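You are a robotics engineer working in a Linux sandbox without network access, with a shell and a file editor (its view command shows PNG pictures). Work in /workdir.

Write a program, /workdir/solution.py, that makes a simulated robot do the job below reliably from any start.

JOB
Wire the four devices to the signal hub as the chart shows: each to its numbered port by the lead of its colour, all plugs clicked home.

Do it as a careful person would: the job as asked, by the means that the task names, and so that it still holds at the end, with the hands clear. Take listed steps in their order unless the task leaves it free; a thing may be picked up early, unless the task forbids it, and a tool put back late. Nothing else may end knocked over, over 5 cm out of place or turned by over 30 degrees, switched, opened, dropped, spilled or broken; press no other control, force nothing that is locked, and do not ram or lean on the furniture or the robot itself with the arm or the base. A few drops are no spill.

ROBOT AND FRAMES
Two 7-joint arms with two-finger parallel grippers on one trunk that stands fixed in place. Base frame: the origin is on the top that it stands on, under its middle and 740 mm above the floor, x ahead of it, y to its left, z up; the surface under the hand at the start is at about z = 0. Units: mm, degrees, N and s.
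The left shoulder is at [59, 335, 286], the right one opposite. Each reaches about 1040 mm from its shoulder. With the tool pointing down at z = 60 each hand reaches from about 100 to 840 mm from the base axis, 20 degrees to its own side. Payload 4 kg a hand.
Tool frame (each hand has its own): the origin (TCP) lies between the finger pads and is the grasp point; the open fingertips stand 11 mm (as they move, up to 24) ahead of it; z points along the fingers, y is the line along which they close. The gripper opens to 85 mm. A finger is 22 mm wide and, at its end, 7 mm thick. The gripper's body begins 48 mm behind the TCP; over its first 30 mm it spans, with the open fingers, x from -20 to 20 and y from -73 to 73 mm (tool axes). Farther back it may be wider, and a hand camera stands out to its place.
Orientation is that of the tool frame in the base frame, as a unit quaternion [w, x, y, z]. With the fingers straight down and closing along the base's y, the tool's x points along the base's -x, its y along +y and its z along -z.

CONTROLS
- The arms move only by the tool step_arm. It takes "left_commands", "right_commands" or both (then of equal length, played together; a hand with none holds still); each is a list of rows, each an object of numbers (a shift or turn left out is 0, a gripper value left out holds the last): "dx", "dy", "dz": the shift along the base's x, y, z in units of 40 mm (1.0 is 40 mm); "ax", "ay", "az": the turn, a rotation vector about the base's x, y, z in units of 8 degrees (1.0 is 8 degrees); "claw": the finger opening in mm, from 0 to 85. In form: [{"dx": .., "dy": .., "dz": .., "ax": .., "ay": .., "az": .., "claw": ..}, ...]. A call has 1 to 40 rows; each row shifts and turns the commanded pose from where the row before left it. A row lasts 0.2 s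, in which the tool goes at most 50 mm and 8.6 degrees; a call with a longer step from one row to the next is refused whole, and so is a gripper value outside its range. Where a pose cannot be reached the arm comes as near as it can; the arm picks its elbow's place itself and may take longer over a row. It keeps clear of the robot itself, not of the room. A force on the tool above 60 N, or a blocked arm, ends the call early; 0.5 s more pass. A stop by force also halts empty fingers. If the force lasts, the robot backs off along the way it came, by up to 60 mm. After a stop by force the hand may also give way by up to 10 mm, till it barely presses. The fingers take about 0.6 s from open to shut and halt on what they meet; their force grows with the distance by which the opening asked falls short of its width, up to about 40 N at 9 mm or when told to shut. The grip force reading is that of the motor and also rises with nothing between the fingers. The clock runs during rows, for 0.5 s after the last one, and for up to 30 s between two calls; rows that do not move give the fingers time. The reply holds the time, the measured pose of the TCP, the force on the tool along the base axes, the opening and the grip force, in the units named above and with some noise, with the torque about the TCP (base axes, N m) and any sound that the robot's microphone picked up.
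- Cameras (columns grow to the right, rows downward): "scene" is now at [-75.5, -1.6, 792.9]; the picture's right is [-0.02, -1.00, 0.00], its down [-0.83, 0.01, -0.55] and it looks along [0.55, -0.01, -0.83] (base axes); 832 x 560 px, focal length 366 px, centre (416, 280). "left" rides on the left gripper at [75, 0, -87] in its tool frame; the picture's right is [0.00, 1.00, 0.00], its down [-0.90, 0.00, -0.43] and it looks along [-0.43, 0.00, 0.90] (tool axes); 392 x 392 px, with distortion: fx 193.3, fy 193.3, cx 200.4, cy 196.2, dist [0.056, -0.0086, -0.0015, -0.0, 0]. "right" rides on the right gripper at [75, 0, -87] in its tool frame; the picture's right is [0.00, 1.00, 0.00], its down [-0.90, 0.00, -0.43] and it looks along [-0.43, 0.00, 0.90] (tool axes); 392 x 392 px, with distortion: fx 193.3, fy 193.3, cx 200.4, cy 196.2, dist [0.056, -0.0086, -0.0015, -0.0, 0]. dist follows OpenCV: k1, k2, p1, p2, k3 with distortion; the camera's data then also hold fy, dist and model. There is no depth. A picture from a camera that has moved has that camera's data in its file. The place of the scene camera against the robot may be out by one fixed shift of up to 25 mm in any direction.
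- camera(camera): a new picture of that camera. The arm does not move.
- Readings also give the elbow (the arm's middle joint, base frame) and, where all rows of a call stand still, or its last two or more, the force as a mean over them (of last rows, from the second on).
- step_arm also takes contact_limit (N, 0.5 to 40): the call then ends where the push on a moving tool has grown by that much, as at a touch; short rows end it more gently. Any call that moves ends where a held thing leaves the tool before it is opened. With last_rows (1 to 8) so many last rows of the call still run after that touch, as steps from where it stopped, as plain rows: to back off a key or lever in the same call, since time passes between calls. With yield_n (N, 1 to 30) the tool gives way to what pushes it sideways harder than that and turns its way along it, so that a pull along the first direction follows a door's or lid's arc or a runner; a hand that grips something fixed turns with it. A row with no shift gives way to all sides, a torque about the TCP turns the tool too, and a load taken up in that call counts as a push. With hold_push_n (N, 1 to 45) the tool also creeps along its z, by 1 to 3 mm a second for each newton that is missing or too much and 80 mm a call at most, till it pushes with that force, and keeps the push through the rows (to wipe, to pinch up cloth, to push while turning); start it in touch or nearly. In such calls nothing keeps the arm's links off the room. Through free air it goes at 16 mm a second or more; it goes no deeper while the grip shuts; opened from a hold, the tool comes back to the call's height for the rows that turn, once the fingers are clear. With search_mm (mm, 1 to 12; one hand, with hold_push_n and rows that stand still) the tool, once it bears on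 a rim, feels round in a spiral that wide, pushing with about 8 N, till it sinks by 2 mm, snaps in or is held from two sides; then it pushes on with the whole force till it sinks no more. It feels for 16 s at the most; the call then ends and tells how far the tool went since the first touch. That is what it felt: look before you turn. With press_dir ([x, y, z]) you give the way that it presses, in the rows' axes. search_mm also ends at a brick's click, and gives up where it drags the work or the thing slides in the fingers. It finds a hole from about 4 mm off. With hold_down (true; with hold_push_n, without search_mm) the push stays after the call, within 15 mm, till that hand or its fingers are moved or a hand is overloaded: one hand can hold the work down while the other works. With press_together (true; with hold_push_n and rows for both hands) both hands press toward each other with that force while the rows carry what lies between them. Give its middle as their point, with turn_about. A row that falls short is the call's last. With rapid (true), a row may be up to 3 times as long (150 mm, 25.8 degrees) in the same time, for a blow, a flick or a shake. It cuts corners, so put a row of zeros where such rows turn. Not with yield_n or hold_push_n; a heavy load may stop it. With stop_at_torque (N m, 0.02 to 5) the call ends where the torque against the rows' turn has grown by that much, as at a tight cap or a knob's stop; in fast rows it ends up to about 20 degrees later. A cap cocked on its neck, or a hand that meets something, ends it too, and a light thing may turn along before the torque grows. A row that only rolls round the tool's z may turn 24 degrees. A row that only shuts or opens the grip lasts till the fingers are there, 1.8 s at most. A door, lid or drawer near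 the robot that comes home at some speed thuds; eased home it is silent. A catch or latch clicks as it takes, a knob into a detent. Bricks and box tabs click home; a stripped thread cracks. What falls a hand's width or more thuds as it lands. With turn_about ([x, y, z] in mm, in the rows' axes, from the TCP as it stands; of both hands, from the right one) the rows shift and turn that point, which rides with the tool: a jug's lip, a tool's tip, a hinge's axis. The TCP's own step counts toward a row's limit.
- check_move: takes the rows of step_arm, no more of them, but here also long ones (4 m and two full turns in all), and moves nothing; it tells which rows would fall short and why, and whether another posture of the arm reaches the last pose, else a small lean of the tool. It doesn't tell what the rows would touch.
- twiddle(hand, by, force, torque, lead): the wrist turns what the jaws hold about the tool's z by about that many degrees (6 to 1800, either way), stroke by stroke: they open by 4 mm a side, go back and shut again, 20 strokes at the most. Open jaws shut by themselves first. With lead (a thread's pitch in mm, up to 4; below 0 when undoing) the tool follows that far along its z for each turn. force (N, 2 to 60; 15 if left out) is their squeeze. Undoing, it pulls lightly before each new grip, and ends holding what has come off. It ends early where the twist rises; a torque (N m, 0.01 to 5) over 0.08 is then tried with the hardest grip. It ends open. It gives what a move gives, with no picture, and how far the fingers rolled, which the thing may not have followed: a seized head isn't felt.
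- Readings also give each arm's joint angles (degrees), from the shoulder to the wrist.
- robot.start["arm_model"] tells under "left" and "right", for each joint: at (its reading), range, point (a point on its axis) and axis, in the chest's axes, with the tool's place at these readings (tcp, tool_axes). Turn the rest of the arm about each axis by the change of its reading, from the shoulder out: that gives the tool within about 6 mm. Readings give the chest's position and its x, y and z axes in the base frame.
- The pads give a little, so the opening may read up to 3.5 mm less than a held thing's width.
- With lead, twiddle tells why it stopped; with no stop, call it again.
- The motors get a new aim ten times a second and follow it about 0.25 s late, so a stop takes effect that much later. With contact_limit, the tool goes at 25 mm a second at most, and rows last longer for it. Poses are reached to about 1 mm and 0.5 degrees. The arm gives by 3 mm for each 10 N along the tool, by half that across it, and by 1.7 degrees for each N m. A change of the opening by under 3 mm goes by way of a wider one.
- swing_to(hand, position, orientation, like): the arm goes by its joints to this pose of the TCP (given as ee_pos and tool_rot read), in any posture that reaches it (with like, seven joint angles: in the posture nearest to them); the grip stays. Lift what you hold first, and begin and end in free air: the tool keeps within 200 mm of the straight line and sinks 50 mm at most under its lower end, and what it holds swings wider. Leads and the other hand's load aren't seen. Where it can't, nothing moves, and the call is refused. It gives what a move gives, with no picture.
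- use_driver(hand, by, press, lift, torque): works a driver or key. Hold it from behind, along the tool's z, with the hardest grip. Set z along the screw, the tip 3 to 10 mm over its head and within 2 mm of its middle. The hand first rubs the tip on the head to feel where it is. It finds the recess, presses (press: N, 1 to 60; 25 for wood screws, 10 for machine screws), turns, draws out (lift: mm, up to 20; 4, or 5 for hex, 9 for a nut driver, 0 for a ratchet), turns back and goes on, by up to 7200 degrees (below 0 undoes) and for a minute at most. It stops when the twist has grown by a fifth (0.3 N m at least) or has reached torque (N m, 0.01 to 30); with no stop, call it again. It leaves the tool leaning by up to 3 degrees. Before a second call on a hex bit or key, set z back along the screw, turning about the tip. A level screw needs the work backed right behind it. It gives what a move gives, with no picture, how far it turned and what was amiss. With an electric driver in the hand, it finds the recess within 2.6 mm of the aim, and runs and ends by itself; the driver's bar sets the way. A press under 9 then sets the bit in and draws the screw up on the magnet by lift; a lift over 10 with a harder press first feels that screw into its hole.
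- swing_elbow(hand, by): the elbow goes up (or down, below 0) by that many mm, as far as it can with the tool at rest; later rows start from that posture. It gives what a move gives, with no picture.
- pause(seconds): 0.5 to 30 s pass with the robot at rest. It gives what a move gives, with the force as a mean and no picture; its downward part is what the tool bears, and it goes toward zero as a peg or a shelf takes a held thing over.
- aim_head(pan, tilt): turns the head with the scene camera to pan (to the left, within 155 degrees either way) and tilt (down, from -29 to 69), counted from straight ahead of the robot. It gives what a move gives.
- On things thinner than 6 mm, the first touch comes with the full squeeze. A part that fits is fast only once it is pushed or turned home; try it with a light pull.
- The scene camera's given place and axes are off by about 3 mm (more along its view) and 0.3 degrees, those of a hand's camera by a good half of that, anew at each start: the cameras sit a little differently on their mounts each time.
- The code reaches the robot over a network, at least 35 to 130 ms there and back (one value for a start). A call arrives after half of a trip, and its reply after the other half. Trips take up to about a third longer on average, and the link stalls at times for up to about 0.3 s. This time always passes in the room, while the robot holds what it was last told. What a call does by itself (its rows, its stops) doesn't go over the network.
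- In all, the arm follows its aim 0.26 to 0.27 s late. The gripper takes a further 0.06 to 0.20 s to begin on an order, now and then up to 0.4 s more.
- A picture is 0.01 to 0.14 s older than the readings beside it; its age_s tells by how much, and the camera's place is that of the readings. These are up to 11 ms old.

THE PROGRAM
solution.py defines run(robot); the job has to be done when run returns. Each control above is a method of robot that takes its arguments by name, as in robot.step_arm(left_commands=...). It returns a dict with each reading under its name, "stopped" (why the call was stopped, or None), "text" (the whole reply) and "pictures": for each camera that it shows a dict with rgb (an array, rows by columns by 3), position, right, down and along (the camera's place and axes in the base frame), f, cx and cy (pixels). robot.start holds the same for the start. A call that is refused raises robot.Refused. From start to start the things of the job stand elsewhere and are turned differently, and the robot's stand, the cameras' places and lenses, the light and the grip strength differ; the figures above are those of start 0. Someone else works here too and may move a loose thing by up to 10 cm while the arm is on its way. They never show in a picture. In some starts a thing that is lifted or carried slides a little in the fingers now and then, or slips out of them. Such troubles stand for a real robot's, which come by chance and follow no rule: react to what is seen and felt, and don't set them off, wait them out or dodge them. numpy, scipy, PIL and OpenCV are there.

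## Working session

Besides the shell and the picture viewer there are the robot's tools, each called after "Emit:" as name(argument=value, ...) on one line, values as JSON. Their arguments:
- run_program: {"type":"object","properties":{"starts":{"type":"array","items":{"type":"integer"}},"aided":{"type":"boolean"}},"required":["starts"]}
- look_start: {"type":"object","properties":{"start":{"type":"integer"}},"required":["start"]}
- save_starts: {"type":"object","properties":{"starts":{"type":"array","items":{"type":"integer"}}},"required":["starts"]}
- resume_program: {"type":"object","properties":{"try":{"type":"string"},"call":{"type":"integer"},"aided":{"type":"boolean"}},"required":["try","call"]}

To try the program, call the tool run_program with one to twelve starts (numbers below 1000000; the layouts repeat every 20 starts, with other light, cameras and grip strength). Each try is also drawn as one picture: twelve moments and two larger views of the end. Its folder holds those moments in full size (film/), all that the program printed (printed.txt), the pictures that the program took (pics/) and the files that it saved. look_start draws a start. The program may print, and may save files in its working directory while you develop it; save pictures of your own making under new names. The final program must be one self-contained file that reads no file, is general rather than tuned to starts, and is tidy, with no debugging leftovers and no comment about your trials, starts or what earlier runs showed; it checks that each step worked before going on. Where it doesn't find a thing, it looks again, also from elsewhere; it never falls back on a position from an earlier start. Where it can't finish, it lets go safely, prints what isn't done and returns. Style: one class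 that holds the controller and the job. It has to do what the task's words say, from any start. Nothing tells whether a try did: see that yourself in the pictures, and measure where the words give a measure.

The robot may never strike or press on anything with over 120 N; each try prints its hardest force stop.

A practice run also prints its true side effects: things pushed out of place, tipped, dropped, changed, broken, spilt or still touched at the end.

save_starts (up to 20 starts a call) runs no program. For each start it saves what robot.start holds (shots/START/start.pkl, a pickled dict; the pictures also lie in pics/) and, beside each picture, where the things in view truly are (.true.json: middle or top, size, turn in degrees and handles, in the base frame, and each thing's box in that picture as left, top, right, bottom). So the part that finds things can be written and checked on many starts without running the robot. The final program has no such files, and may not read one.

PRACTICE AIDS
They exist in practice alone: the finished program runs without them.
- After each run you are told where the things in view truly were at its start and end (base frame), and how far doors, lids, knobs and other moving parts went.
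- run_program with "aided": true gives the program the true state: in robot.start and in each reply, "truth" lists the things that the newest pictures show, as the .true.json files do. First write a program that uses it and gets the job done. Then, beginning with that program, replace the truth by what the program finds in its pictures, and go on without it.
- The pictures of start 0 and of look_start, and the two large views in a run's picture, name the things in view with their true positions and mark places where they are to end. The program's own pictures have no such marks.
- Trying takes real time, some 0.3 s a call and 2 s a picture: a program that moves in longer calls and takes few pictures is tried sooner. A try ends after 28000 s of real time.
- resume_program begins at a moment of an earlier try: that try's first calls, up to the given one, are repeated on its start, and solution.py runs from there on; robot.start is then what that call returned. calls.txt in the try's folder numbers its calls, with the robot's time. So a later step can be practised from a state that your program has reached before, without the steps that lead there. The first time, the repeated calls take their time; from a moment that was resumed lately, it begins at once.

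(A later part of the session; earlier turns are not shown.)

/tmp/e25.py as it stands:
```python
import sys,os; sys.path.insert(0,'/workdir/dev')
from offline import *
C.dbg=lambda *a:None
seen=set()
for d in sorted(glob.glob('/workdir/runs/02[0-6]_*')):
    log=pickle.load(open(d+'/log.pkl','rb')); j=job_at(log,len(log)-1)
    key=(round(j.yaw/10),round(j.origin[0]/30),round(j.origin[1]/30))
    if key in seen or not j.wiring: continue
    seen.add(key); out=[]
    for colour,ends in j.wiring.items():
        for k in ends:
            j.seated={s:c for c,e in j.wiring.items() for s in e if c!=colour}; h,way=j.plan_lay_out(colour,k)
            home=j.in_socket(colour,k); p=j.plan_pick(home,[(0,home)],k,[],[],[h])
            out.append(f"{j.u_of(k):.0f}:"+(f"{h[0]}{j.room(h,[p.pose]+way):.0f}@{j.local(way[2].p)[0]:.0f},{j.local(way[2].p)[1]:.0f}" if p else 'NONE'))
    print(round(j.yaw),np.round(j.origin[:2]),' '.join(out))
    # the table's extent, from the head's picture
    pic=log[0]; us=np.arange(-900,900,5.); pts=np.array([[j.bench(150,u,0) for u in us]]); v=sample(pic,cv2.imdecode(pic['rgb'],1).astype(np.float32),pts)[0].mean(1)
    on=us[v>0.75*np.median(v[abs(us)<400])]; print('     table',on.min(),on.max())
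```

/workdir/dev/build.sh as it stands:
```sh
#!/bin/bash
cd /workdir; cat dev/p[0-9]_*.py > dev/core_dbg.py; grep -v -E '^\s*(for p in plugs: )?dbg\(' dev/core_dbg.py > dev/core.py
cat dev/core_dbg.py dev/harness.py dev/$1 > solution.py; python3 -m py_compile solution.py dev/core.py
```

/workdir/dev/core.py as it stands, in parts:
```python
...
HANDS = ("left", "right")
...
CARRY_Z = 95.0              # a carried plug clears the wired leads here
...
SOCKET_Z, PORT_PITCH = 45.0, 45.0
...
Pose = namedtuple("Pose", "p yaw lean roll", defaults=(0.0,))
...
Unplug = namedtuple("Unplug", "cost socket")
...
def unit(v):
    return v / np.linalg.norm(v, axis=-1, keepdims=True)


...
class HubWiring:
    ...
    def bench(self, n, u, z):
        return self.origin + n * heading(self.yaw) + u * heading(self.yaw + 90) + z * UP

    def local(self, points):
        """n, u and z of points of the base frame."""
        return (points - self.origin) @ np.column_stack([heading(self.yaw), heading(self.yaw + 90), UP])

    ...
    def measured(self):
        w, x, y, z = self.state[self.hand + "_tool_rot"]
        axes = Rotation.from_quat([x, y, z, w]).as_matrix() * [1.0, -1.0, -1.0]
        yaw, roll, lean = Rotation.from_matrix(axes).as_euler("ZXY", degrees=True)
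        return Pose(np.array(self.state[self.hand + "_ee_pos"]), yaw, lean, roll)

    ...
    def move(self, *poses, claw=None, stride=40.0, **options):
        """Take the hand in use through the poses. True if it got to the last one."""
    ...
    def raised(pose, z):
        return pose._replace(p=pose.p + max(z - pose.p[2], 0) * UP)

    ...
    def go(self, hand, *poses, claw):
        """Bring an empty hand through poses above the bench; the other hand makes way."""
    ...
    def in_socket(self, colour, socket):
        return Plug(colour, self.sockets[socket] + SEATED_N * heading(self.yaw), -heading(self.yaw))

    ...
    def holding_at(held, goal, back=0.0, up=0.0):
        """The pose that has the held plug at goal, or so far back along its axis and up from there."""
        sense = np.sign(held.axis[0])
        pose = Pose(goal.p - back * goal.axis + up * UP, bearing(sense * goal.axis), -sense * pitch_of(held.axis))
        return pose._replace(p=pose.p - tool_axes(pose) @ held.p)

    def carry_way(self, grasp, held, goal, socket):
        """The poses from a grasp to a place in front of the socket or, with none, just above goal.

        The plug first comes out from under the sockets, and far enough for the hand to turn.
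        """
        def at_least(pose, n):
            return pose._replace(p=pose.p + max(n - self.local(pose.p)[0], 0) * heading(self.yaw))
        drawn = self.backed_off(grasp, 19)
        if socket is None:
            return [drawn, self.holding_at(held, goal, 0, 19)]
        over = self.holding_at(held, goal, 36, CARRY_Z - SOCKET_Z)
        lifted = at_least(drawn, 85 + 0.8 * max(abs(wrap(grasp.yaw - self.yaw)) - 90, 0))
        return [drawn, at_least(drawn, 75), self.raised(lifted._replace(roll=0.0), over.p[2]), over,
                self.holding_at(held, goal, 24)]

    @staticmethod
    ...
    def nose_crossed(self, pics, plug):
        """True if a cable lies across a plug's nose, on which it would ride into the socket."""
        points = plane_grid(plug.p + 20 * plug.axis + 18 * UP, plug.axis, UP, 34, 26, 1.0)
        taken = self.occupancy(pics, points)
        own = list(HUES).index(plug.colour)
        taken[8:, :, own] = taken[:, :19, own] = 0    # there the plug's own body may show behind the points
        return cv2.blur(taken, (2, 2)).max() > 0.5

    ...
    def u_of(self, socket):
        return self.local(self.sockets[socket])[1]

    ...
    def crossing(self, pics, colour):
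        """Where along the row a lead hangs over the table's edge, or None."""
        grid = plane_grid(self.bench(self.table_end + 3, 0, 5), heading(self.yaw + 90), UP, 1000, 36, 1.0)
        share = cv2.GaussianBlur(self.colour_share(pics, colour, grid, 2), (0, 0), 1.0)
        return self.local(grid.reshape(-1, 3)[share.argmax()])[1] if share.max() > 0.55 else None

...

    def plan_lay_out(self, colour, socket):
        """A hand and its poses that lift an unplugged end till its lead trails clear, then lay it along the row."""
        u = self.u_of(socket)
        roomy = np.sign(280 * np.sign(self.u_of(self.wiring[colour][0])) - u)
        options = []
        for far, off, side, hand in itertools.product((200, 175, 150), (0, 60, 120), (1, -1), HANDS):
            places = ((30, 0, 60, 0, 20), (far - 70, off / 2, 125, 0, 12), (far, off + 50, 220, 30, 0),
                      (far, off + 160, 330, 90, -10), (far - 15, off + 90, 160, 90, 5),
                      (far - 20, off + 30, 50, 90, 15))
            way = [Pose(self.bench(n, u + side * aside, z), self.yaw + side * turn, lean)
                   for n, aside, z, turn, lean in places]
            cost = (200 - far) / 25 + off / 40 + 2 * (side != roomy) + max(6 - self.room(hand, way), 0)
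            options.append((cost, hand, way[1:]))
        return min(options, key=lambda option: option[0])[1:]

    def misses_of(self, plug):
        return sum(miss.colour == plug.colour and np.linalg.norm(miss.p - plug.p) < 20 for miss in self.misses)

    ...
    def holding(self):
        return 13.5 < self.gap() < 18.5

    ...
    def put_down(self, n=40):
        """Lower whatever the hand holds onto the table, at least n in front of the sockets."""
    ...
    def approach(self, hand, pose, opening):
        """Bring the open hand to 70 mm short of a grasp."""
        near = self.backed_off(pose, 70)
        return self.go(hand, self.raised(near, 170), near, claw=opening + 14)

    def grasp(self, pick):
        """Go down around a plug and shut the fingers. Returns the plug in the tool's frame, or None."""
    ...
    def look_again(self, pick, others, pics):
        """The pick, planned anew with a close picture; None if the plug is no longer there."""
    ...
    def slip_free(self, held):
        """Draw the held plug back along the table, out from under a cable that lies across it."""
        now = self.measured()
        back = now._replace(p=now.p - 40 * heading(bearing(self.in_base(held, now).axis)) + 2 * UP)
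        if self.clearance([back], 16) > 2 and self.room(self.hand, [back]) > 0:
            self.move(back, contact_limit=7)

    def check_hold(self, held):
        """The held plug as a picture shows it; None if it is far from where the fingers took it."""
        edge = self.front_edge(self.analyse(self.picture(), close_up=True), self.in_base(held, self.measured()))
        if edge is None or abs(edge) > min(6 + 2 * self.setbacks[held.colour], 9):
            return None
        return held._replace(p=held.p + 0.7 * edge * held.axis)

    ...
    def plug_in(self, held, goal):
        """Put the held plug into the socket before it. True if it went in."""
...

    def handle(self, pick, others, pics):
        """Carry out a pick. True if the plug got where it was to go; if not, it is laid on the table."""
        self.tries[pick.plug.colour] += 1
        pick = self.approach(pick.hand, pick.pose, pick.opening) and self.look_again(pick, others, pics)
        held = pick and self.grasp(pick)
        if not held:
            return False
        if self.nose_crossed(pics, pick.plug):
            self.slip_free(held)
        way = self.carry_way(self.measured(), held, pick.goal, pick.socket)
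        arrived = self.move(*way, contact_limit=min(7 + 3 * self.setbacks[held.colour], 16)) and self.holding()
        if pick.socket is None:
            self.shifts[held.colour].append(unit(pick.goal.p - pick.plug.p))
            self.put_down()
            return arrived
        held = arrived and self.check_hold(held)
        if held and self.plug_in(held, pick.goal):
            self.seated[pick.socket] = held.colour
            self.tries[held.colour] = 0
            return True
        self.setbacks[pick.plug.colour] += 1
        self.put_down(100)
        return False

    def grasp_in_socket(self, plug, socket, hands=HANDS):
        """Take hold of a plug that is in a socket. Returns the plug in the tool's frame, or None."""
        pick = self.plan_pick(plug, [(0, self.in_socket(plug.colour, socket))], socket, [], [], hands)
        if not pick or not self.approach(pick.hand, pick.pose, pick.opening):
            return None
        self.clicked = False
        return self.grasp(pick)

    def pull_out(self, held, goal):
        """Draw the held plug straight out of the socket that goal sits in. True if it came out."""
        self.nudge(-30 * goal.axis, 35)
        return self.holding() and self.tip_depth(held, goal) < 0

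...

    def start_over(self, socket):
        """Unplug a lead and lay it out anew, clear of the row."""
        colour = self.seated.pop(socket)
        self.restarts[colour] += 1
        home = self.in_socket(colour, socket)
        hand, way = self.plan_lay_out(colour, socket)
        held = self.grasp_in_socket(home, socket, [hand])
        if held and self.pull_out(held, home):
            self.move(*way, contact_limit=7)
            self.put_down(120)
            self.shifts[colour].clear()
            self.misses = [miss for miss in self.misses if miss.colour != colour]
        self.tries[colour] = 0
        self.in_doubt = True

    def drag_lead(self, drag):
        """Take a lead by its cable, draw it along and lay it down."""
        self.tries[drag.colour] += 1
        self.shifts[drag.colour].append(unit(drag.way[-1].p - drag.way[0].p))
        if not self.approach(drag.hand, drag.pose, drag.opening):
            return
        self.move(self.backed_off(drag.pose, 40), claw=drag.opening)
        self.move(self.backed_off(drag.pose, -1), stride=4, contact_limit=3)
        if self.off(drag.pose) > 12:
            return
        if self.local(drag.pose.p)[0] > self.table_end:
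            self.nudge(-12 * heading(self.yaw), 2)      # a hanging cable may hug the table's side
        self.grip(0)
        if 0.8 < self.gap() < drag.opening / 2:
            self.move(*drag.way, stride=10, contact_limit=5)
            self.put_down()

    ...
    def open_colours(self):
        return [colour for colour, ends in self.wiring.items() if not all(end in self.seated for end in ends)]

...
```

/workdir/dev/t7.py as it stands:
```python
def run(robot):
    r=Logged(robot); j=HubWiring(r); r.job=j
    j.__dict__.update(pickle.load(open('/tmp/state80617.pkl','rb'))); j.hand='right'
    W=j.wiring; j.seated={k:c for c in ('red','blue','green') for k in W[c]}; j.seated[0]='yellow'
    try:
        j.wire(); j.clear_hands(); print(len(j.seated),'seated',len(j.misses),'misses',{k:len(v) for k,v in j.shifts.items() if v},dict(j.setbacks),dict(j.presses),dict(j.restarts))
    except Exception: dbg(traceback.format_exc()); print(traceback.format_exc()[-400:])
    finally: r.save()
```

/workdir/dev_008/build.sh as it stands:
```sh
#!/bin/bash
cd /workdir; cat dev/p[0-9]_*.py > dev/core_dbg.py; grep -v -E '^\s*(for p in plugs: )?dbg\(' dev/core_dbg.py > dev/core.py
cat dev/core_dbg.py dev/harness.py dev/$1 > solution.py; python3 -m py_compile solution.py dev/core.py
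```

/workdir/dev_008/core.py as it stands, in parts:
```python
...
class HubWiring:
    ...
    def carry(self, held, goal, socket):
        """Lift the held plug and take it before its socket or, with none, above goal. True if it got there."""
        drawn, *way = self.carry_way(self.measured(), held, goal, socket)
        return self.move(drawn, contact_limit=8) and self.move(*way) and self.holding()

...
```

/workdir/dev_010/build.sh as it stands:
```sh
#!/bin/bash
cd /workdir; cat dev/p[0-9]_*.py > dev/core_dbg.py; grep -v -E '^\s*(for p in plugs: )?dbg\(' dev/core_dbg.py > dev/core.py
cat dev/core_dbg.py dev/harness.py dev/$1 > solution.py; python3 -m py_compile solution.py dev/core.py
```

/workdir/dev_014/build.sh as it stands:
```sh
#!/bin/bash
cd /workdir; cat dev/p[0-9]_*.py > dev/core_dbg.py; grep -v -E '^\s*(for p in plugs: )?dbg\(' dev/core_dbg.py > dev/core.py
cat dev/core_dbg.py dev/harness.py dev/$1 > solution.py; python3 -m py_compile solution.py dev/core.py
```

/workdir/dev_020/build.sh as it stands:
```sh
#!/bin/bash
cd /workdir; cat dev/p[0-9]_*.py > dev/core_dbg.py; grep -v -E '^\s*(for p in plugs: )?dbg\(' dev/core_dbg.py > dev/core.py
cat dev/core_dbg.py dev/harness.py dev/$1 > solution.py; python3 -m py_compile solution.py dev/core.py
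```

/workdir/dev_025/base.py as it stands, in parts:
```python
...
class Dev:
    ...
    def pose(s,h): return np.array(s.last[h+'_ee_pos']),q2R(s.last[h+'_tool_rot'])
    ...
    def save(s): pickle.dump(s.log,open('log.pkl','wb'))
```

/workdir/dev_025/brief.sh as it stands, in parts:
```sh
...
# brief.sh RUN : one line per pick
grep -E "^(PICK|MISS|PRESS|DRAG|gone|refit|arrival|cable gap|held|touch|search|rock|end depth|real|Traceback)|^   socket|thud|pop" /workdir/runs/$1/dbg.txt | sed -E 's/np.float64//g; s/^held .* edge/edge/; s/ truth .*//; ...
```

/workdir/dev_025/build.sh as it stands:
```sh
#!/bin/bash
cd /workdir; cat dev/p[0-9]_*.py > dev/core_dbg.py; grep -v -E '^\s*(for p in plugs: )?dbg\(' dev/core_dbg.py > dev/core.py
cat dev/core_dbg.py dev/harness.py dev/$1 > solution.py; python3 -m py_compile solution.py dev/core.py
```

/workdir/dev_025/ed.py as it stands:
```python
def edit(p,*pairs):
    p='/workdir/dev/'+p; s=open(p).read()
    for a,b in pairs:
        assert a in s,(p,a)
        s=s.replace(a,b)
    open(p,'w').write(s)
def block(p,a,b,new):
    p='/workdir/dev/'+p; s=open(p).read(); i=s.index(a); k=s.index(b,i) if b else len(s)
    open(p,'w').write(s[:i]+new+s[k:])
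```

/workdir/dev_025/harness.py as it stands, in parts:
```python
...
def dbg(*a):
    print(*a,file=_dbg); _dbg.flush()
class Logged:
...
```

```bash
cd /workdir; grep -v -E "look_over|\[pic|check_sockets" runs/031_start80617/dbg.txt | sed 's/np.float64//g; s/ q\[[^]]*\]//' | cut -c1-170 | head -90; cat > dev/t8.py <<'EOF'
class Forced(HubWiring):
    def next_step(s, plugs, pics):
        half=[k for k,c in s.seated.items() if c in s.open_colours() and not s.restarts[c]]
        if half and sum(s.restarts.values())<3 and len(s.seated)>=2 and s.crossing(pics,s.seated[half[0]]) is None:
            return Unplug(0,half[0])
        return super().next_step(plugs,pics)
def run(robot):
    r=Logged(robot); j=Forced(r); r.job=j
    try: j.run(); print(len(j.seated),'seated',len(j.misses),'misses',{k:len(v) for k,v in j.shifts.items() if v},dict(j.setbacks),dict(j.presses),dict(j.restarts))
    except Exception: dbg(traceback.format_exc()); print(traceback.format_exc()[-400:])
    finally: r.save()
EOF
dev/build.sh t8.py
```

```text
  plug yellow [ 35. -45.   8.] 138 0 0.79 None
   option yellow [ 35. -45.   8.] [(6, 0.0, None)] trouble 20 [(3.1, None), (8.3, ('Drag', 3.9))]
DRAG yellow right [102. -91.  24.] 168 0 [183. -10.  49.] 12.2
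  #7 t469 step_ r go/approach/drag_lead p[104, -90, 93] F[-0.1, -0.4, -0.3] g38.5  
  #8 t470 step_ r drag_lead p[102, -91, 64] F[0.0, -0.2, -0.3] g24.8  
  #9 t473 step_ r drag_lead p[101, -90, 24] F[-1.2, -0.6, 3.1] g24.8  
arrival 1.5
  #10 t475 step_ r grip/drag_lead p[102, -90, 24] F[-0.2, -1.0, 2.9] g4.2  
cable gap 4.2
  #11 t477 step_ r drag_lead p[110, -80, 48] F[-3.3, 0.7, -0.9] g4.2  stopped in row 6 (right hand): CONTACT l
  #12 t479 step_ r nudge/put_down/drag_lead p[109, -79, 29] F[-5.8, 1.0, 2.2] g4.2  
  #13 t481 step_ r grip/withdraw p[108, -78, 30] F[0.2, -1.4, 0.4] g28.6  
  #14 t488 step_ r withdraw p[114, -80, 169] F[0.7, -0.1, -0.2] g28.6  
  plug yellow [ 30. -53.   8.] 151 0 0.76 None
   option yellow [ 30. -53.   8.] [(6, 0.0, None)] trouble 20 [(6.4, None), (12.3, ('Drag', 2.9))]
DRAG yellow right [ 71. -74.  25.] -36 10 [ 128. -131.   50.] 15.3
  #21 t506 step_ r go/approach/drag_lead p[83, -83, 94] F[0.2, -0.5, 0.1] g37.9  
  #22 t507 step_ r drag_lead p[76, -78, 65] F[0.5, 0.3, 0.3] g23.9  
  #23 t510 step_ r drag_lead p[72, -73, 26] F[-0.1, -0.4, 0.6] g23.9  stopped in row 12 (right hand): CONTACT 
arrival 1.7
  #24 t512 step_ r grip/drag_lead p[72, -73, 26] F[-0.9, -0.7, 1.0] g3.3  
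cable gap 3.3
  #25 t514 step_ r drag_lead p[69, -74, 45] F[-0.5, -0.1, -1.4] g3.3  stopped in row 4 (right hand): CONTACT l
  #26 t515 step_ r nudge/put_down/drag_lead p[70, -75, 28] F[-0.3, 0.3, -0.3] g3.3  
  #27 t517 step_ r grip/withdraw p[70, -75, 29] F[-0.4, -0.8, -0.1] g27.8  
  #28 t523 step_ r withdraw p[78, -81, 172] F[-0.3, -0.3, 0.0] g27.8  
  plug yellow [ 33. -50.  10.] 143 -4 0.73 None
   option yellow [ 33. -50.  10.] [(6, 0.0, None)] trouble 20 [(9.7, None), (16.1, ('Drag', 3.1))]
DRAG yellow right [ 83. -84.  24.] 138 0 [198. -84.  49.] 19.2
  #35 t540 step_ r go/approach/drag_lead p[81, -84, 92] F[0.5, -0.4, -0.7] g37.6  
  #36 t541 step_ r drag_lead p[84, -83, 63] F[0.6, -0.4, 0.1] g23.7  
  #37 t544 step_ r drag_lead p[83, -86, 24] F[0.5, -0.4, 0.0] g23.7  stopped in row 12 (right hand): CONTACT 
arrival 1.7
  #38 t546 step_ r grip/drag_lead p[83, -86, 24] F[0.1, 0.9, 1.1] g3.0  
cable gap 3.0
  #39 t548 step_ r drag_lead p[87, -84, 47] F[-2.6, 0.1, -1.6] g3.0  stopped in row 5 (right hand): CONTACT l
  #40 t550 step_ r nudge/put_down/drag_lead p[87, -84, 28] F[0.4, 0.5, 0.9] g3.0  
  #41 t551 step_ r grip/withdraw p[87, -84, 28] F[0.6, -0.5, 0.5] g28.0  
  #42 t558 step_ r withdraw p[89, -83, 170] F[0.4, 0.2, 1.3] g28.0  
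  plug yellow [ 38. -45.   8.] 130 0 0.8 None
   option yellow [ 38. -45.   8.] [(6, 0.0, None)] trouble 20 [(12.0, None), (19.8, ('Drag', 2.3))]
START OVER yellow 0
IN SOCKET yellow 0 0 ((0.0), 'right', Pose(p=array([428.1, -17. ,  58.3]), yaw=-0.04441968754369441, lean=20, roll=0), 32)
  #49 t574 step_ r go/approach/grasp_in_socket/start_ov p[50, -68, 124] F[-0.1, 0.5, -0.4] g46.0  
  #50 t575 step_ r grasp/grasp_in_socket/start_over p[36, -68, 84] F[-0.9, -0.6, -0.3] g32.0  
  #51 t576 step_ r settle/grasp/grasp_in_socket/start_o p[37, -66, 85] F[0.4, 0.3, -0.7] g32.0  
  #52 t577 step_ r settle/grasp/grasp_in_socket/start_o p[36, -67, 85] F[-0.3, 0.8, 0.1] g32.0  
  #53 t579 step_ r grasp/grasp_in_socket/start_over p[28, -68, 58] F[-0.1, 0.4, -0.7] g31.8  
arrival 1.1
  #54 t580 step_ r grip/grasp/grasp_in_socket/start_ove p[28, -68, 58] F[0.3, 0.3, 0.0] g15.5  
  #55 t583 step_ r nudge/pull_out/start_over p[57, -66, 58] F[0.0, 0.3, 0.9] g15.5 pop 
  #56 t611 step_ r start_over p[177, -99, 51] F[-0.4, 0.2, 0.4] g15.5  
  #57 t613 step_ r nudge/put_down/start_over p[180, -98, 28] F[0.3, -0.1, -1.3] g15.5  
  #58 t614 step_ r grip/withdraw p[180, -98, 28] F[0.3, -0.4, -0.2] g28.1  
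  #59 t621 step_ r withdraw p[180, -114, 172] F[0.0, -0.3, -0.7] g28.1  
   sockets 0.25 {1: -0.25, 2: 0.0, 3: 0.75, 4: 0.25, 5: 1.5, 7: 0.0}
  plug yellow [ 182. -114.    8.] 88 0 0.88 None
  plug yellow [ 122. -173.    8.] 154 0 0.88 None
   option yellow [ 182. -114.    8.] [(0, 18.0, 1.9), (6, 10.0, 1.9)] trouble 0 []
   option yellow [ 122. -173.    8.] [(6, 3.0, 3.0), (0, 25.0, 3.0)] trouble 2.1 []
PICK yellow [ 122. -173.    8.] to 6 [  22. -180.   45.] 6.0 right 14 0 32
  #74 t646 step_ l park/go/approach/handle p[98, -116, 371] F[0.1, 0.4, -0.5] g85.1  
  #75 t650 swing l park/go/approach/handle p[-30, 498, 400] F[-1.4, -0.9, -0.2] g85.1  
  #76 t655 step_ r go/approach/handle p[136, -181, 94] F[0.9, -0.3, 0.4] g46.6  
refit 0.9 [0.6 0.5 1.8] -5 None
replan ((0.9), 20, 0, 32)
  #78 t656 step_ r grasp/handle p[132, -177, 52] F[0.0, 0.0, -0.3] g32.2  
  #79 t657 step_ r settle/grasp/handle p[132, -177, 54] F[0.5, 0.5, 0.4] g32.2  
  #80 t658 step_ r settle/grasp/handle p[132, -178, 54] F[0.5, 0.0, -0.1] g32.2  
  #81 t660 step_ r grasp/handle p[123, -173, 26] F[-0.3, -0.7, 0.7] g32.2  
arrival 1.3
  #82 t662 step_ r grip/grasp/handle p[123, -173, 27] F[0.6, -1.2, 1.5] g15.7  
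  #83 t671 step_ r handle p[47, -182, 61] F[0.2, 0.4, -0.8] g15.7  
held [ 5.3  0.  15.9] 24.7 edge 3.75 truth None
  #85 t672 step_ r settle/plug_in/handle p[45, -180, 61] F[-0.6, -0.3, -0.6] g15.7  
  #86 t674 step_ r nudge/plug_in/handle p[34, -180, 62] F[0.5, 1.1, -1.0] g15.7  stopped in row 6 (right hand): CONTACT l
touch depth 4.1
  #87 t680 step_ r plug_in/handle p[24, -180, 63] F[1.4, 0.0, -0.4] g15.7  stopped in row 5 (right hand): it sank and bears again, or is held from two sides; the commande
search 12.4
  #88 t681 step_ r nudge/push_home/plug_in/handle p[24, -180, 64] F[1.2, 0.0, 0.2] g15.7  stopped in row 5 (right hand): CONTACT l
  #89 t683 step_ r push_home/plug_in/handle p[23, -181, 63] F[19.5, 0.5, -6.1] g15.7  
rock 4 False
  #90 t684 step_ r push_home/plug_in/handle p[22, -181, 61] F[22.1, 2.1, -6.8] g15.7 snap 
rock 4 True
end depth 15.6 True
  #91 t686 step_ r grip/withdraw p[23, -181, 61] F[-0.6, -1.1, 0.2] g28.4  
  #92 t691 step_ r withdraw p[32, -182, 169] F[-0.2, -0.7, 0.2] g28.4  
snag [-0.2, -0.7, 0.2]
  #93 t695 step_ r nudge/withdraw p[76, -221, 166] F[0.6, -0.3, -0.4] g28.4  
   sockets 0.88 {1: 0.75, 2: 0.75, 3: 1.25, 4: 1.0, 5: 1.5, 6: 1.5, 7: 0.0}
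```

Emit:
run_program(starts=[82000,82103,82208,82311])

```text
start 82000: the program ran to its end; ended at 812 s after 345 calls; force stops 0; side effects: none; picture: runs/032_start82000/film.png
truly, at the start (base frame, mm): yellow lead middle [624.0, -31.0, 3.0]; yellow plug middle [496.0, -15.0, 8.0], turned -107.0 degrees; yellow plug middle [508.0, 25.0, 8.0], turned -107.0 degrees; green lead middle [672.0, -103.0, 3.0]; green plug middle [543.0, -103.0, 8.0], turned 81.0 degrees; green plug middle [549.0, -62.0, 8.0], turned 81.0 degrees; blue lead middle [393.0, 236.0, 3.0]; blue plug middle [464.0, 128.0, 8.0], turned 43.0 degrees; blue plug middle [495.0, 157.0, 8.0], turned 42.0 degrees; red lead middle [334.0, 130.0, 3.0]; red plug middle [391.0, 14.0, 8.0], turned -144.0 degrees; red plug middle [425.0, 38.0, 8.0], turned 35.0 degrees; wiring chart middle [257.0, -221.0, 133.0], turned 128.0 degrees
truly, at the end (base frame, mm): yellow lead middle [611.0, -62.0, 23.0]; yellow plug middle [562.0, -187.0, 46.0], turned 144.0 degrees; yellow plug middle [482.0, -108.0, 46.0], turned 143.0 degrees; green lead middle [596.0, -96.0, 28.0]; green plug middle [647.0, -272.0, 46.0], turned 140.0 degrees; green plug middle [419.0, -45.0, 45.0], turned -149.0 degrees; blue lead middle [460.0, 77.0, 22.0]; blue plug middle [307.0, 67.0, 45.0], turned 122.0 degrees; blue plug middle [450.0, -76.0, 45.0], turned 131.0 degrees; red lead middle [384.0, 148.0, 24.0]; red plug middle [226.0, 148.0, 46.0], turned 132.0 degrees; red plug middle [387.0, -12.0, 45.0], turned 127.0 degrees
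All four devices are wired as the chart shows.
8 seated 0 misses {'green': 1} {} {} {'green': 1, 'yellow': 1, 'red': 1}

start 82103: the program ran to its end; ended at 1244 s after 522 calls; force stops 0; side effects: none; picture: runs/032_start82103/film.png
truly, at the start (base frame, mm): yellow lead middle [379.0, -297.0, 3.0]; yellow plug middle [415.0, -173.0, 8.0], turned -25.0 degrees; yellow plug middle [453.0, -191.0, 8.0], turned -25.0 degrees; green lead middle [390.0, -49.0, 3.0]; green plug middle [508.0, 5.0, 8.0], turned -78.0 degrees; green plug middle [517.0, -36.0, 8.0], turned -78.0 degrees; blue lead middle [722.0, 58.0, 3.0]; blue plug middle [598.0, 22.0, 8.0], turned -65.0 degrees; blue plug middle [616.0, -16.0, 8.0], turned 116.0 degrees; red lead middle [703.0, 202.0, 3.0]; red plug middle [578.0, 170.0, 8.0], turned 114.0 degrees; red plug middle [595.0, 131.0, 8.0], turned -67.0 degrees; wiring chart middle [236.0, 170.0, 133.0], turned 36.0 degrees
truly, at the end (base frame, mm): yellow lead middle [430.0, -78.0, 27.0]; yellow plug middle [387.0, 13.0, 45.0], turned 45.0 degrees; yellow plug middle [307.0, -67.0, 45.0], turned 45.0 degrees; green lead middle [399.0, -100.0, 24.0]; green plug middle [450.0, 76.0, 45.0], turned 49.0 degrees; blue lead middle [573.0, 36.0, 24.0]; blue plug middle [562.0, 187.0, 46.0], turned -126.0 degrees; blue plug middle [419.0, 44.0, 45.0], turned -127.0 degrees; red lead middle [644.0, 114.0, 20.0]; red plug middle [643.0, 268.0, 45.0], turned 42.0 degrees; red plug middle [483.0, 108.0, 45.0], turned 48.0 degrees
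All four devices are wired as the chart shows.
8 seated 0 misses {'yellow': 13} {} {} {'yellow': 1, 'red': 1, 'blue': 1}

start 82208: the program ran to its end; ended at 892 s after 435 calls; force stops 0; side effects: cw yellow lead a on the floor; cw yellow lead b on the floor; picture: runs/032_start82208/film.png
truly, at the start (base frame, mm): yellow lead middle [548.0, -118.0, 3.0]; yellow plug middle [549.0, 13.0, 8.0], turned 166.0 degrees; yellow plug middle [590.0, 3.0, 8.0], turned 166.0 degrees; green lead middle [448.0, -275.0, 3.0]; green plug middle [468.0, -147.0, 8.0], turned -20.0 degrees; green plug middle [508.0, -161.0, 8.0], turned -19.0 degrees; blue lead middle [587.0, 276.0, 3.0]; blue plug middle [573.0, 148.0, 8.0], turned 3.0 degrees; blue plug middle [615.0, 150.0, 8.0], turned 2.0 degrees; red lead middle [486.0, 269.0, 3.0]; red plug middle [434.0, 151.0, 8.0], turned 166.0 degrees; red plug middle [474.0, 140.0, 8.0], turned -15.0 degrees; wiring chart middle [168.0, -17.0, 133.0], turned 89.0 degrees
truly, at the end (base frame, mm): green lead middle [501.0, -137.0, 26.0]; green plug middle [415.0, -300.0, 45.0], turned -94.0 degrees; green plug middle [415.0, 22.0, 45.0], turned 86.0 degrees; blue lead middle [530.0, 75.0, 23.0]; blue plug middle [415.0, -22.0, 45.0], turned -90.0 degrees; red lead middle [526.0, 184.0, 23.0]; red plug middle [415.0, 68.0, 46.0], turned 73.0 degrees
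Not done: the plugs could not all be put in. Leads not yet wired: yellow.
6 seated 0 misses {} {'red': 1} {} {'yellow': 1, 'red': 1, 'blue': 1}

start 82311: the program ran to its end; ended at 977 s after 415 calls; force stops 0; side effects: none; picture: runs/032_start82311/film.png
truly, at the start (base frame, mm): yellow lead middle [590.0, -298.0, 3.0]; yellow plug middle [540.0, -178.0, 8.0], turned -166.0 degrees; yellow plug middle [580.0, -169.0, 8.0], turned -166.0 degrees; green lead middle [431.0, -280.0, 3.0]; green plug middle [445.0, -149.0, 8.0], turned -27.0 degrees; green plug middle [482.0, -168.0, 8.0], turned -27.0 degrees; blue lead middle [549.0, 146.0, 3.0]; blue plug middle [543.0, 15.0, 8.0], turned 14.0 degrees; blue plug middle [584.0, 25.0, 8.0], turned 14.0 degrees; red lead middle [486.0, 261.0, 3.0]; red plug middle [476.0, 132.0, 8.0], turned -175.0 degrees; red plug middle [518.0, 136.0, 8.0], turned 5.0 degrees; wiring chart middle [169.0, -36.0, 133.0], turned 87.0 degrees
truly, at the end (base frame, mm): yellow lead middle [539.0, -126.0, 25.0]; yellow plug middle [415.0, -180.0, 45.0], turned 90.0 degrees; yellow plug middle [415.0, -68.0, 46.0], turned 99.0 degrees; green lead middle [497.0, -137.0, 28.0]; green plug middle [415.0, -300.0, 46.0], turned -100.0 degrees; green plug middle [415.0, 22.0, 46.0], turned 97.0 degrees; blue lead middle [526.0, 76.0, 27.0]; blue plug middle [415.0, -22.0, 44.0], turned 159.0 degrees; red lead middle [520.0, 175.0, 46.0]; red plug middle [415.0, 295.0, 45.0], turned 90.0 degrees; red plug middle [415.0, 68.0, 45.0], turned 90.0 degrees
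All four devices are wired as the chart shows.
8 seated 0 misses {'red': 1, 'blue': 1} {'green': 1} {} {'red': 1, 'green': 1, 'blue': 1}
```

```bash
cd /workdir; f=runs/032_start82208/dbg.txt; n=$(grep -n "START OVER yellow" $f | head -1 | cut -d: -f1); sed -n "$((n-14)),$((n+45))p" $f | sed 's/np.float64//g; s/ q\[[^]]*\]//' | cut -c1-170; echo; grep -E "^(PICK|DRAG|START|MISS|cable gap)|plug yellow" runs/032_start82103/dbg.txt | sed 's/np.float64//g' | cut -c1-130 | head -90
```

```text
end depth 22.1 True
  #89 t188 step_ r grip/withdraw p[20, -180, 65] F[0.1, 0.3, -0.4] g28.2  
  #90 t194 step_ r withdraw p[36, -179, 170] F[-0.1, 0.3, -0.5] g28.2  
  #91 t195 step_ r go/look_over_table p[134, -151, 191] F[0.6, 0.0, -0.7] g85.2  
  [pic 26] #92 look_over_table 
  #93 t197 step_ r go/look_over_table p[159, 0, 228] F[1.0, -0.9, 1.0] g85.2  
  [pic 27] #94 look_over_table 
  #95 t199 step_ r go/look_over_table p[133, 151, 194] F[-0.1, -0.3, 0.4] g85.2  
  [pic 28] #96 look_over_table 
  plug red [ 76. 147.   8.] -106 0 0.89 None
  plug red [ 35. 158.   8.] -107 0 0.87 None
  plug yellow [185. -39.   8.] 101 0 0.87 None
  plug blue [214. 157.   8.] -87 0 0.91 None
  plug blue [172. 155.   8.] -87 0 0.9 None
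START OVER yellow 5
IN SOCKET yellow 5 0 ((0.0), 'right', Pose(p=array([ 428.1, -180.2,   59.2]), yaw=0.03402164781060435, lean=20, roll=0), 32)
  #97 t203 step_ r go/approach/grasp_in_socket/start_ov p[51, -182, 123] F[-0.3, -1.1, 0.6] g46.4  
  #98 t204 step_ r grasp/grasp_in_socket/start_over p[37, -182, 86] F[-0.1, 0.3, -0.3] g32.2  
  #99 t205 step_ r settle/grasp/grasp_in_socket/start_o p[38, -179, 86] F[-0.1, -0.3, -0.3] g32.2  
  #100 t206 step_ r settle/grasp/grasp_in_socket/start_o p[37, -180, 85] F[-0.1, 0.5, -0.1] g32.2  
  #101 t208 step_ r grasp/grasp_in_socket/start_over p[26, -180, 59] F[-0.6, -0.3, -0.2] g32.2  
arrival 1.1
  #102 t209 step_ r grip/grasp/grasp_in_socket/start_ove p[27, -180, 59] F[-0.1, 0.6, 0.6] g15.6  
  #103 t212 step_ r nudge/pull_out/start_over p[57, -179, 60] F[-0.8, -0.4, 0.6] g15.6 pop 
  #104 t240 step_ r start_over p[180, -209, 49] F[0.0, 0.0, 0.1] g15.6  
  #105 t242 step_ r nudge/put_down/start_over p[180, -210, 29] F[-0.4, 0.6, -0.6] g15.6  
  #106 t243 step_ r grip/withdraw p[180, -210, 30] F[-0.2, -0.1, -0.7] g28.5  
  #107 t250 step_ r withdraw p[180, -225, 172] F[-0.1, -0.8, 0.0] g28.5 thud, thud 
  #108 t254 step_ r go/check_sockets/inspect p[2, -240, 251] F[0.5, -0.3, -0.1] g85.3  
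  [pic 29] #109 check_sockets/inspect 
  #110 t257 step_ r go/check_sockets/inspect p[1, -1, 256] F[0.2, -0.4, 0.3] g85.3  
  [pic 30] #111 check_sockets/inspect 
  #112 t260 step_ r go/check_sockets/inspect p[0, 237, 249] F[0.7, 0.5, 0.4] g85.3  
  [pic 31] #113 check_sockets/inspect 
   sockets 0.0 {2: 0.0, 6: -0.5}
  #114 t262 step_ r go/look_over_table p[133, 150, 194] F[0.2, 0.7, 0.5] g85.3  
  [pic 32] #115 look_over_table 
  #116 t264 step_ r go/look_over_table p[161, 1, 227] F[-0.7, -0.2, -0.8] g85.3  
  [pic 33] #117 look_over_table 
  #118 t266 step_ r go/look_over_table p[134, -151, 194] F[0.7, 0.0, -0.2] g85.3  
  [pic 34] #119 look_over_table 
  plug red [ 76. 147.   8.] -105 0 0.87 None
  plug red [ 35. 158.   8.] -107 0 0.87 None
  plug blue [214. 157.   8.] -87 0 0.91 None
  plug blue [172. 155.   8.] -87 0 0.9 None
   option red [ 76. 147.   8.] [(3, 16.2, 0.7), (4, 15.3, 0.7)] trouble 0 []
   option red [ 35. 158.   8.] [(4, 1.1, 5.8), (3, 23.4, 6.7)] trouble 4.1 []
   option blue [214. 157.   8.] [(1, 11.0, 0.7), (7, 30.1, 0.7)] trouble 0 []
   option blue [172. 155.   8.] [(7, 17.4, 0.7), (1, 23.7, 0.7)] trouble 0.5 []
PICK red [ 35. 158.   8.] to 4 [ 21. 295.  45.] 6.9 left 40 0 32.5
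  #120 t269 step_ r park/go/approach/handle p[132, -152, 368] F[0.0, -0.9, 0.0] g85.3  
  #121 t272 swing r park/go/approach/handle p[-30, -548, 400] F[-0.3, -0.1, 0.1] g85.3  
  #122 t277 step_ l go/approach/handle p[65, 207, 81] F[-0.5, 0.0, -0.4] g46.8  
  [pic 35] #123 look_again/handle 
refit 0.89 [-0.5 -0.1  0. ] 0 None
replan ((6.0), 27, 0, 40.0)
  #124 t279 step_ l grasp/handle p[50, 171, 51] F[0.3, -0.8, -0.8] g40.1  
  #125 t280 step_ l settle/grasp/handle p[51, 172, 53] F[-0.3, -0.5, -1.2] g40.1  
  #126 t281 step_ l settle/grasp/handle p[50, 172, 52] F[0.0, 0.0, 0.5] g40.1  
  #127 t283 step_ l grasp/handle p[42, 163, 28] F[0.2, -0.4, -0.1] g40.1  

  plug yellow [ 206. -170.    8.] 110 0 0.89 None
  plug yellow [ 167. -185.    8.] 111 0 0.88 None
PICK green [101.   8.   8.] to 7 [  23. -300.   45.] 1.7 left 20 0 32
  plug yellow [ 181. -185.    8.] 125 0 0.89 None
  plug yellow [ 219. -164.    8.] 118 0 0.89 None
PICK green [ 137. -147.    8.] to 2 [22. 23. 45.] 2.2 left 20 0 32
  plug yellow [ 219. -164.    8.] 118 0 0.89 None
  plug yellow [ 181. -185.    8.] 125 0 0.89 None
PICK yellow [ 181. -185.    8.] to 6 [  22. -180.   45.] 3.7 right 20 0 32
  plug yellow [ 209. -109.    8.] 76 0 0.87 None
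START OVER yellow 6
  plug yellow [ 197. -161.    8.] -82 0 0.83 None
  plug yellow [ 176. -157.    8.] -111 0 0.82 None
PICK red [ 41. 186.   8.] to 4 [ 22. 295.  45.] 7.3 left 20 7 32.5
  plug yellow [ 197. -162.    8.] -82 0 0.83 None
  plug yellow [ 176. -157.    8.] -110 0 0.83 None
START OVER red 4
  plug yellow [ 177. -157.    8.] -111 0 0.85 None
  plug yellow [ 198. -161.    8.] -82 0 0.84 None
PICK red [132. 210.   8.] to 4 [ 22. 295.  45.] 2.3 left 14 0 32
  plug yellow [ 177. -157.    8.] -111 0 0.86 None
  plug yellow [ 198. -161.    8.] -82 0 0.86 None
PICK red [ 44. 196.   8.] to 3 [22. 67. 45.] 8.4 left 14 0 32
  plug yellow [ 177. -157.    8.] -111 0 0.86 None
  plug yellow [ 198. -161.    8.] -82 0 0.85 None
PICK blue [160.  95.   8.] to 5 [ 22. 180.  45.] 5.0 left 14 0 32
  plug yellow [ 177. -157.    8.] -111 0 0.86 None
  plug yellow [ 198. -161.    8.] -82 0 0.85 None
START OVER blue 5
  plug yellow [ 199. -162.    8.] -82 0 0.88 None
  plug yellow [ 177. -157.    8.] -111 0 0.87 None
PICK blue [154. 159.   8.] to 5 [ 22. 180.  45.] 7.9 left 20 7 32
  plug yellow [ 200. -161.    8.] -81 0 0.87 None
  plug yellow [ 177. -157.    8.] -111 0 0.86 None
PICK blue [74. 44.  8.] to 1 [ 22. -23.  45.] 1.2 left 20 0 32
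  plug yellow [ 177. -157.    8.] -111 0 0.88 None
  plug yellow [ 199. -162.    8.] -82 0 0.88 None
DRAG yellow left [ 193. -104.   24.] 75 0 [ 193. -219.   49.] 9.4
cable gap 3.7
  plug yellow [ 188. -278.    8.] -96 0 0.89 None
  plug yellow [ 167. -269.    8.] -119 0 0.89 None
DRAG yellow left [ 189. -237.   24.] 87 0 [ 189. -292.   49.] 12.1
cable gap 3.5
  plug yellow [ 200. -333.    8.] -75 0 0.94 None
  plug yellow [ 178. -329.    8.] -110 0 0.88 None
DRAG yellow left [ 187. -261.   24.] -87 0 [ 132. -261.   49.] 17.8
cable gap 0.0
  plug yellow [ 187. -332.    8.] -64 0 0.88 None
  plug yellow [ 162. -331.    8.] -106 0 0.85 None
DRAG yellow left [ 172. -286.   24.] 75 0 [ 133. -247.   49.] 19.9
cable gap 3.5
  plug yellow [ 135. -296.    8.] -84 0 0.93 None
  plug yellow [ 117. -283.    8.] -127 0 0.82 None
DRAG yellow left [ 136. -242.   24.] 87 0 [ 191. -242.   49.] 20.7
cable gap 3.5
  plug yellow [ 196. -299.    8.] -80 0 0.93 None
  plug yellow [ 176. -295.    8.] -108 0 0.89 None
DRAG yellow left [ 189. -258.   24.] 75 0 [ 134. -258.   49.] 25.2
cable gap 3.6
  plug yellow [ 138. -294.    8.] -80 0 0.91 None
  plug yellow [ 119. -287.    8.] -125 0 0.84 None
DRAG yellow left [ 140. -240.   24.] 57 0 [ 179. -279.   49.] 26.9
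cable gap 3.3
  plug yellow [ 158. -329.    8.] -104 0 0.91 None
  plug yellow [ 145. -315.    8.] -143 0 0.84 None
DRAG yellow left [ 190. -260.   24.] 63 0 [ 213. -260.   49.] 32.1
cable gap 4.0
  plug yellow [ 183. -331.    8.] -108 0 0.91 None
  plug yellow [ 168. -319.    8.] -134 0 0.89 None
DRAG yellow left [ 220. -249.   24.] -141 0 [ 165. -249.   49.] 36.0
cable gap 4.1
  plug yellow [ 112. -321.    8.] -114 0 0.85 None
  plug yellow [  98. -303.    8.] -144 0 0.82 None
DRAG yellow left [ 131. -278.   24.] 57 0 [ 211. -278.   49.] 36.8
cable gap 5.1
  plug yellow [ 199. -322.    8.] -103 0 0.92 None
  plug yellow [ 185. -308.    8.] -132 0 0.9 None
DRAG yellow right [ 232. -246.   24.] 63 0 [ 177. -246.   49.] 42.5
cable gap 4.2
  plug yellow [ 162. -323.    8.] -87 0 0.87 None
  plug yellow [ 150. -309.    8.] -118 0 0.66 None
DRAG yellow right [ 169. -265.   24.] 57 0 [ 213. -265.   49.] 42.3
cable gap 3.4
  plug yellow [ 191. -321.    8.] -105 0 0.92 None
  plug yellow [ 175. -307.    8.] -136 0 0.88 None
DRAG yellow right [ 232. -231.   24.] 57 0 [ 177. -231.   49.] 49.8
cable gap 1.3
  plug yellow [ 178. -330.    8.] -91 0 0.93 None
  plug yellow [ 136. -318.    8.] -126 0 0.92 None
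PICK yellow [ 178. -330.    8.] to 6 [  22. -180.   45.] 3.0 right 20 0 32
```

```bash
cd /workdir/dev; cat > /tmp/ed5.py <<'EOF'
import sys; sys.path.insert(0,'/workdir/dev')
from ed import *
block('p5_plan.py','    def plan_lay_out(self, colour, socket):','    def misses_of(',
'''    def plan_detour(self, colour, socket):
        """A way to lift an unplugged end till the rest of its lead trails out from under the sockets.

        Returns the hand, its poses, and the socket in which the plug is to end: its device's, if that can be.
        """
        u, device = self.u_of(socket), self.wiring[colour][0]
        roomy = np.sign(280 * np.sign(self.u_of(device)) - u)
        options = []
        for far, off, side, hand, end in itertools.product((175, 150), (0, 60, 120), (1, -1), HANDS, {device, socket}):
            places = ((far - 60, off / 2, 125, 0, 12), (far, off + 50, 220, 45, 0), (far, off + 160, 320, 90, -10),
                      (far - 15, off + 110, 170, 80, 5))
            way = [Pose(self.bench(n, u + side * aside, z), self.yaw + side * turn, lean)
                   for n, aside, z, turn, lean in places]
            first, last = (Pose(self.bench(45, self.u_of(k), 60), self.yaw, 20) for k in (socket, end))
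            room = self.room(hand, [first, *way, self.raised(last, 110), last])
            cost = (175 - far) / 25 + off / 40 + 2 * (side != roomy) + 6 * (end != device) + max(6 - room, 0)
            options.append((cost, hand, way, end))
        return min(options, key=lambda option: option[0])[1:]

''')
edit('p5_plan.py',
('''        over = self.holding_at(held, goal, 36, CARRY_Z - SOCKET_Z)
''','''        over, front = self.way_in(held, goal)
'''),
('''        return [drawn, at_least(drawn, 75), self.raised(lifted._replace(roll=0.0), over.p[2]), over,
                self.holding_at(held, goal, 24)]
''','''        return [drawn, at_least(drawn, 75), self.raised(lifted._replace(roll=0.0), over.p[2]), over, front]
'''),
('''    def carry_way(self, grasp, held, goal, socket):
''','''    def way_in(self, held, goal):
        """The last poses on the way to a socket: above the wired leads, then right in front of it."""
        return [self.holding_at(held, goal, 36, CARRY_Z - SOCKET_Z), self.holding_at(held, goal, 24)]

    def carry_way(self, grasp, held, goal, socket):
'''))
block('p6_job.py','    def handle(self, pick, others, pics):','    def grasp_in_socket(',
'''    def carry(self, held, way):
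        """Take the held plug through the poses. True if it got there without snagging or slipping out."""
        return self.move(*way, contact_limit=min(7 + 3 * self.setbacks[held.colour], 16)) and self.holding()

    def deliver(self, held, way, socket):
        """Carry the held plug to a socket and put it in. True if it went in; if not, it is laid on the table."""
        seen = self.carry(held, way) and self.check_hold(held)
        if seen and self.plug_in(seen, self.in_socket(held.colour, socket)):
            self.seated[socket] = held.colour
            self.tries[held.colour] = 0
            return True
        self.setbacks[held.colour] += 1
        self.put_down(100)
        return False

    def handle(self, pick, others, pics):
        """Carry out a pick. True if the plug got where it was to go."""
        dbg('PICK', pick.plug.colour, np.round(self.local(pick.plug.p)), 'to', pick.socket, np.round(self.local(pick.goal.p)), round(pick.cost, 1), pick.hand, pick.pose.lean, pick.pose.roll, pick.opening)
        self.tries[pick.plug.colour] += 1
        pick = self.approach(pick.hand, pick.pose, pick.opening) and self.look_again(pick, others, pics)
        dbg('replan', pick and (round(pick.cost, 1), pick.pose.lean, pick.pose.roll, pick.opening))
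        held = pick and self.grasp(pick)
        if not held:
            return False
        if self.nose_crossed(pics, pick.plug):
            self.slip_free(held)
        way = self.carry_way(self.measured(), held, pick.goal, pick.socket)
        if pick.socket is not None:
            return self.deliver(held, way, pick.socket)
        self.shifts[held.colour].append(unit(pick.goal.p - pick.plug.p))
        arrived = self.carry(held, way)
        self.put_down()
        return arrived

''')
block('p6_job.py','    def start_over(self, socket):','    def drag_lead(',
'''    def start_over(self, socket):
        """Unplug a lead, draw its other end into the open, and plug it in again without letting go."""
        colour = self.seated.pop(socket)
        self.restarts[colour] += 1
        self.tries[colour] = 0
        self.in_doubt = True
        home = self.in_socket(colour, socket)
        hand, way, end = self.plan_detour(colour, socket)
        dbg('START OVER', colour, socket, end)
        held = self.grasp_in_socket(home, socket, [hand])
        if held and self.pull_out(held, home):
            self.shifts[colour].clear()
            self.misses = [miss for miss in self.misses if miss.colour != colour]
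            self.deliver(held, way + self.way_in(held, self.in_socket(colour, end)), end)

''')
EOF
python3 /tmp/ed5.py && ./build.sh t7.py; awk 'length>120' core.py; sed -i 's/h,way=j.plan_lay_out(colour,k)/h,way,end=j.plan_detour(colour,k)/; s/j.room(h,\[p.pose\]+way):.0f}/j.room(h,[p.pose]+way+j.way_in(j.gripped(home,p.pose),j.in_socket(colour,end))):.0f}{"" if end>3 else "same"}/' /tmp/e25.py; python3 /tmp/e25.py | grep -v table
```

```text
45 [354.   1.] 295:r9@150,135 68:r10@150,228 -180:r15@175,-20 -68:l12@175,-228 -300:r7@175,-140 23:r14@175,-137 180:l6@175,20 -23:l6@175,137
0 [401.   1.] 295:l31@175,135 68:l25@175,228 -180:r29@175,-340 -68:r25@175,-228 -300:r31@175,-140 23:r20@175,-137 180:l29@175,340 -23:l20@175,137
0 [ 401. -100.] 295:l28@175,135 67:l19@175,227 -180:r31@175,-340 -67:r29@175,-227 -300:r31@175,-140 22:r26@175,-138 180:l26@175,340 -22:l9@175,138
-45 [425.  70.] 295:l10@150,75 68:l4@175,-92 -180:r10@175,-340 -68:l15@175,-228 -300:l11@175,-140 23:l16@175,-137 180:l9@175,20 -23:l9@175,137
0 [401.  50.] 295:l31@175,135 68:l27@175,228 -180:r28@175,-340 -68:r22@175,-228 -300:r30@175,-140 23:r15@175,-137 180:l30@175,340 -23:l23@175,137
45 [425. -71.] 295:r12@175,135 67:r16@175,227 -180:r9@175,-20 -67:r15@175,93 -300:r10@150,-80 22:r3@175,-138 180:l10@175,340 -23:r16@175,137
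45 [425. -71.] 295:r11@175,135 67:r15@175,227 -180:r9@175,-20 -67:r15@175,93 -300:r10@150,-80 22:r3@175,-138 180:l10@175,340 -23:r16@175,137
-45 [425.  71.] 295:l10@150,75 68:l4@175,-92 -180:r10@175,-340 -67:l16@175,-227 -300:l11@175,-140 22:l16@175,-138 180:l9@175,20 -23:l9@175,137
0 [401. 100.] 295:l31@175,135 67:l29@175,227 -180:r26@175,-340 -67:r19@175,-227 -300:r29@175,-140 22:r9@175,-138 180:l31@175,340 -22:l26@175,138
45 [354.   1.] 295:r9@150,135 67:r10@150,227 -180:r15@175,-20 -68:l11@175,-228 -301:r7@175,-141 22:r14@175,-138 180:l6@175,20 -22:l6@175,138
```

Emit:
resume_program(try="029_start80617", call=205)

```text
start 80617: the program ran to its end; ended at 719 s after 112 calls; force stops 0; side effects: none; picture: runs/033_start80617/film.png
truly, at the start (base frame, mm): yellow lead middle [552.0, -178.0, 4.0]; yellow plug middle [572.0, -51.0, 8.0], turned -15.0 degrees; yellow plug middle [613.0, -64.0, 8.0], turned -16.0 degrees; green lead middle [529.0, -192.0, 6.0]; green plug middle [471.0, -65.0, 8.0], turned 18.0 degrees; green plug middle [522.0, -73.0, 8.0], turned 43.0 degrees; blue lead middle [523.0, 145.0, 3.0]; blue plug middle [514.0, 15.0, 8.0], turned 29.0 degrees; blue plug middle [551.0, 36.0, 8.0], turned 29.0 degrees; red lead middle [490.0, 333.0, 3.0]; red plug middle [464.0, 206.0, 8.0], turned 178.0 degrees; red plug middle [506.0, 205.0, 8.0], turned -2.0 degrees; wiring chart middle [193.0, -14.0, 133.0], turned 81.0 degrees
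truly, at the end (base frame, mm): yellow lead middle [525.0, -81.0, 30.0]; yellow plug middle [415.0, -18.0, 45.0], turned 89.0 degrees; yellow plug middle [415.0, -130.0, 45.0], turned 89.0 degrees; green lead middle [503.0, -90.0, 25.0]; green plug middle [415.0, -250.0, 45.0], turned 87.0 degrees; green plug middle [415.0, 72.0, 45.0], turned 93.0 degrees; blue lead middle [527.0, 115.0, 23.0]; blue plug middle [415.0, 230.0, 45.0], turned -103.0 degrees; blue plug middle [415.0, 28.0, 45.0], turned -85.0 degrees; red lead middle [524.0, 229.0, 24.0]; red plug middle [415.0, 345.0, 45.0], turned -84.0 degrees; red plug middle [415.0, 118.0, 45.0], turned 81.0 degrees
8 seated 0 misses {} {'yellow': 1} {} {'yellow': 1}
```

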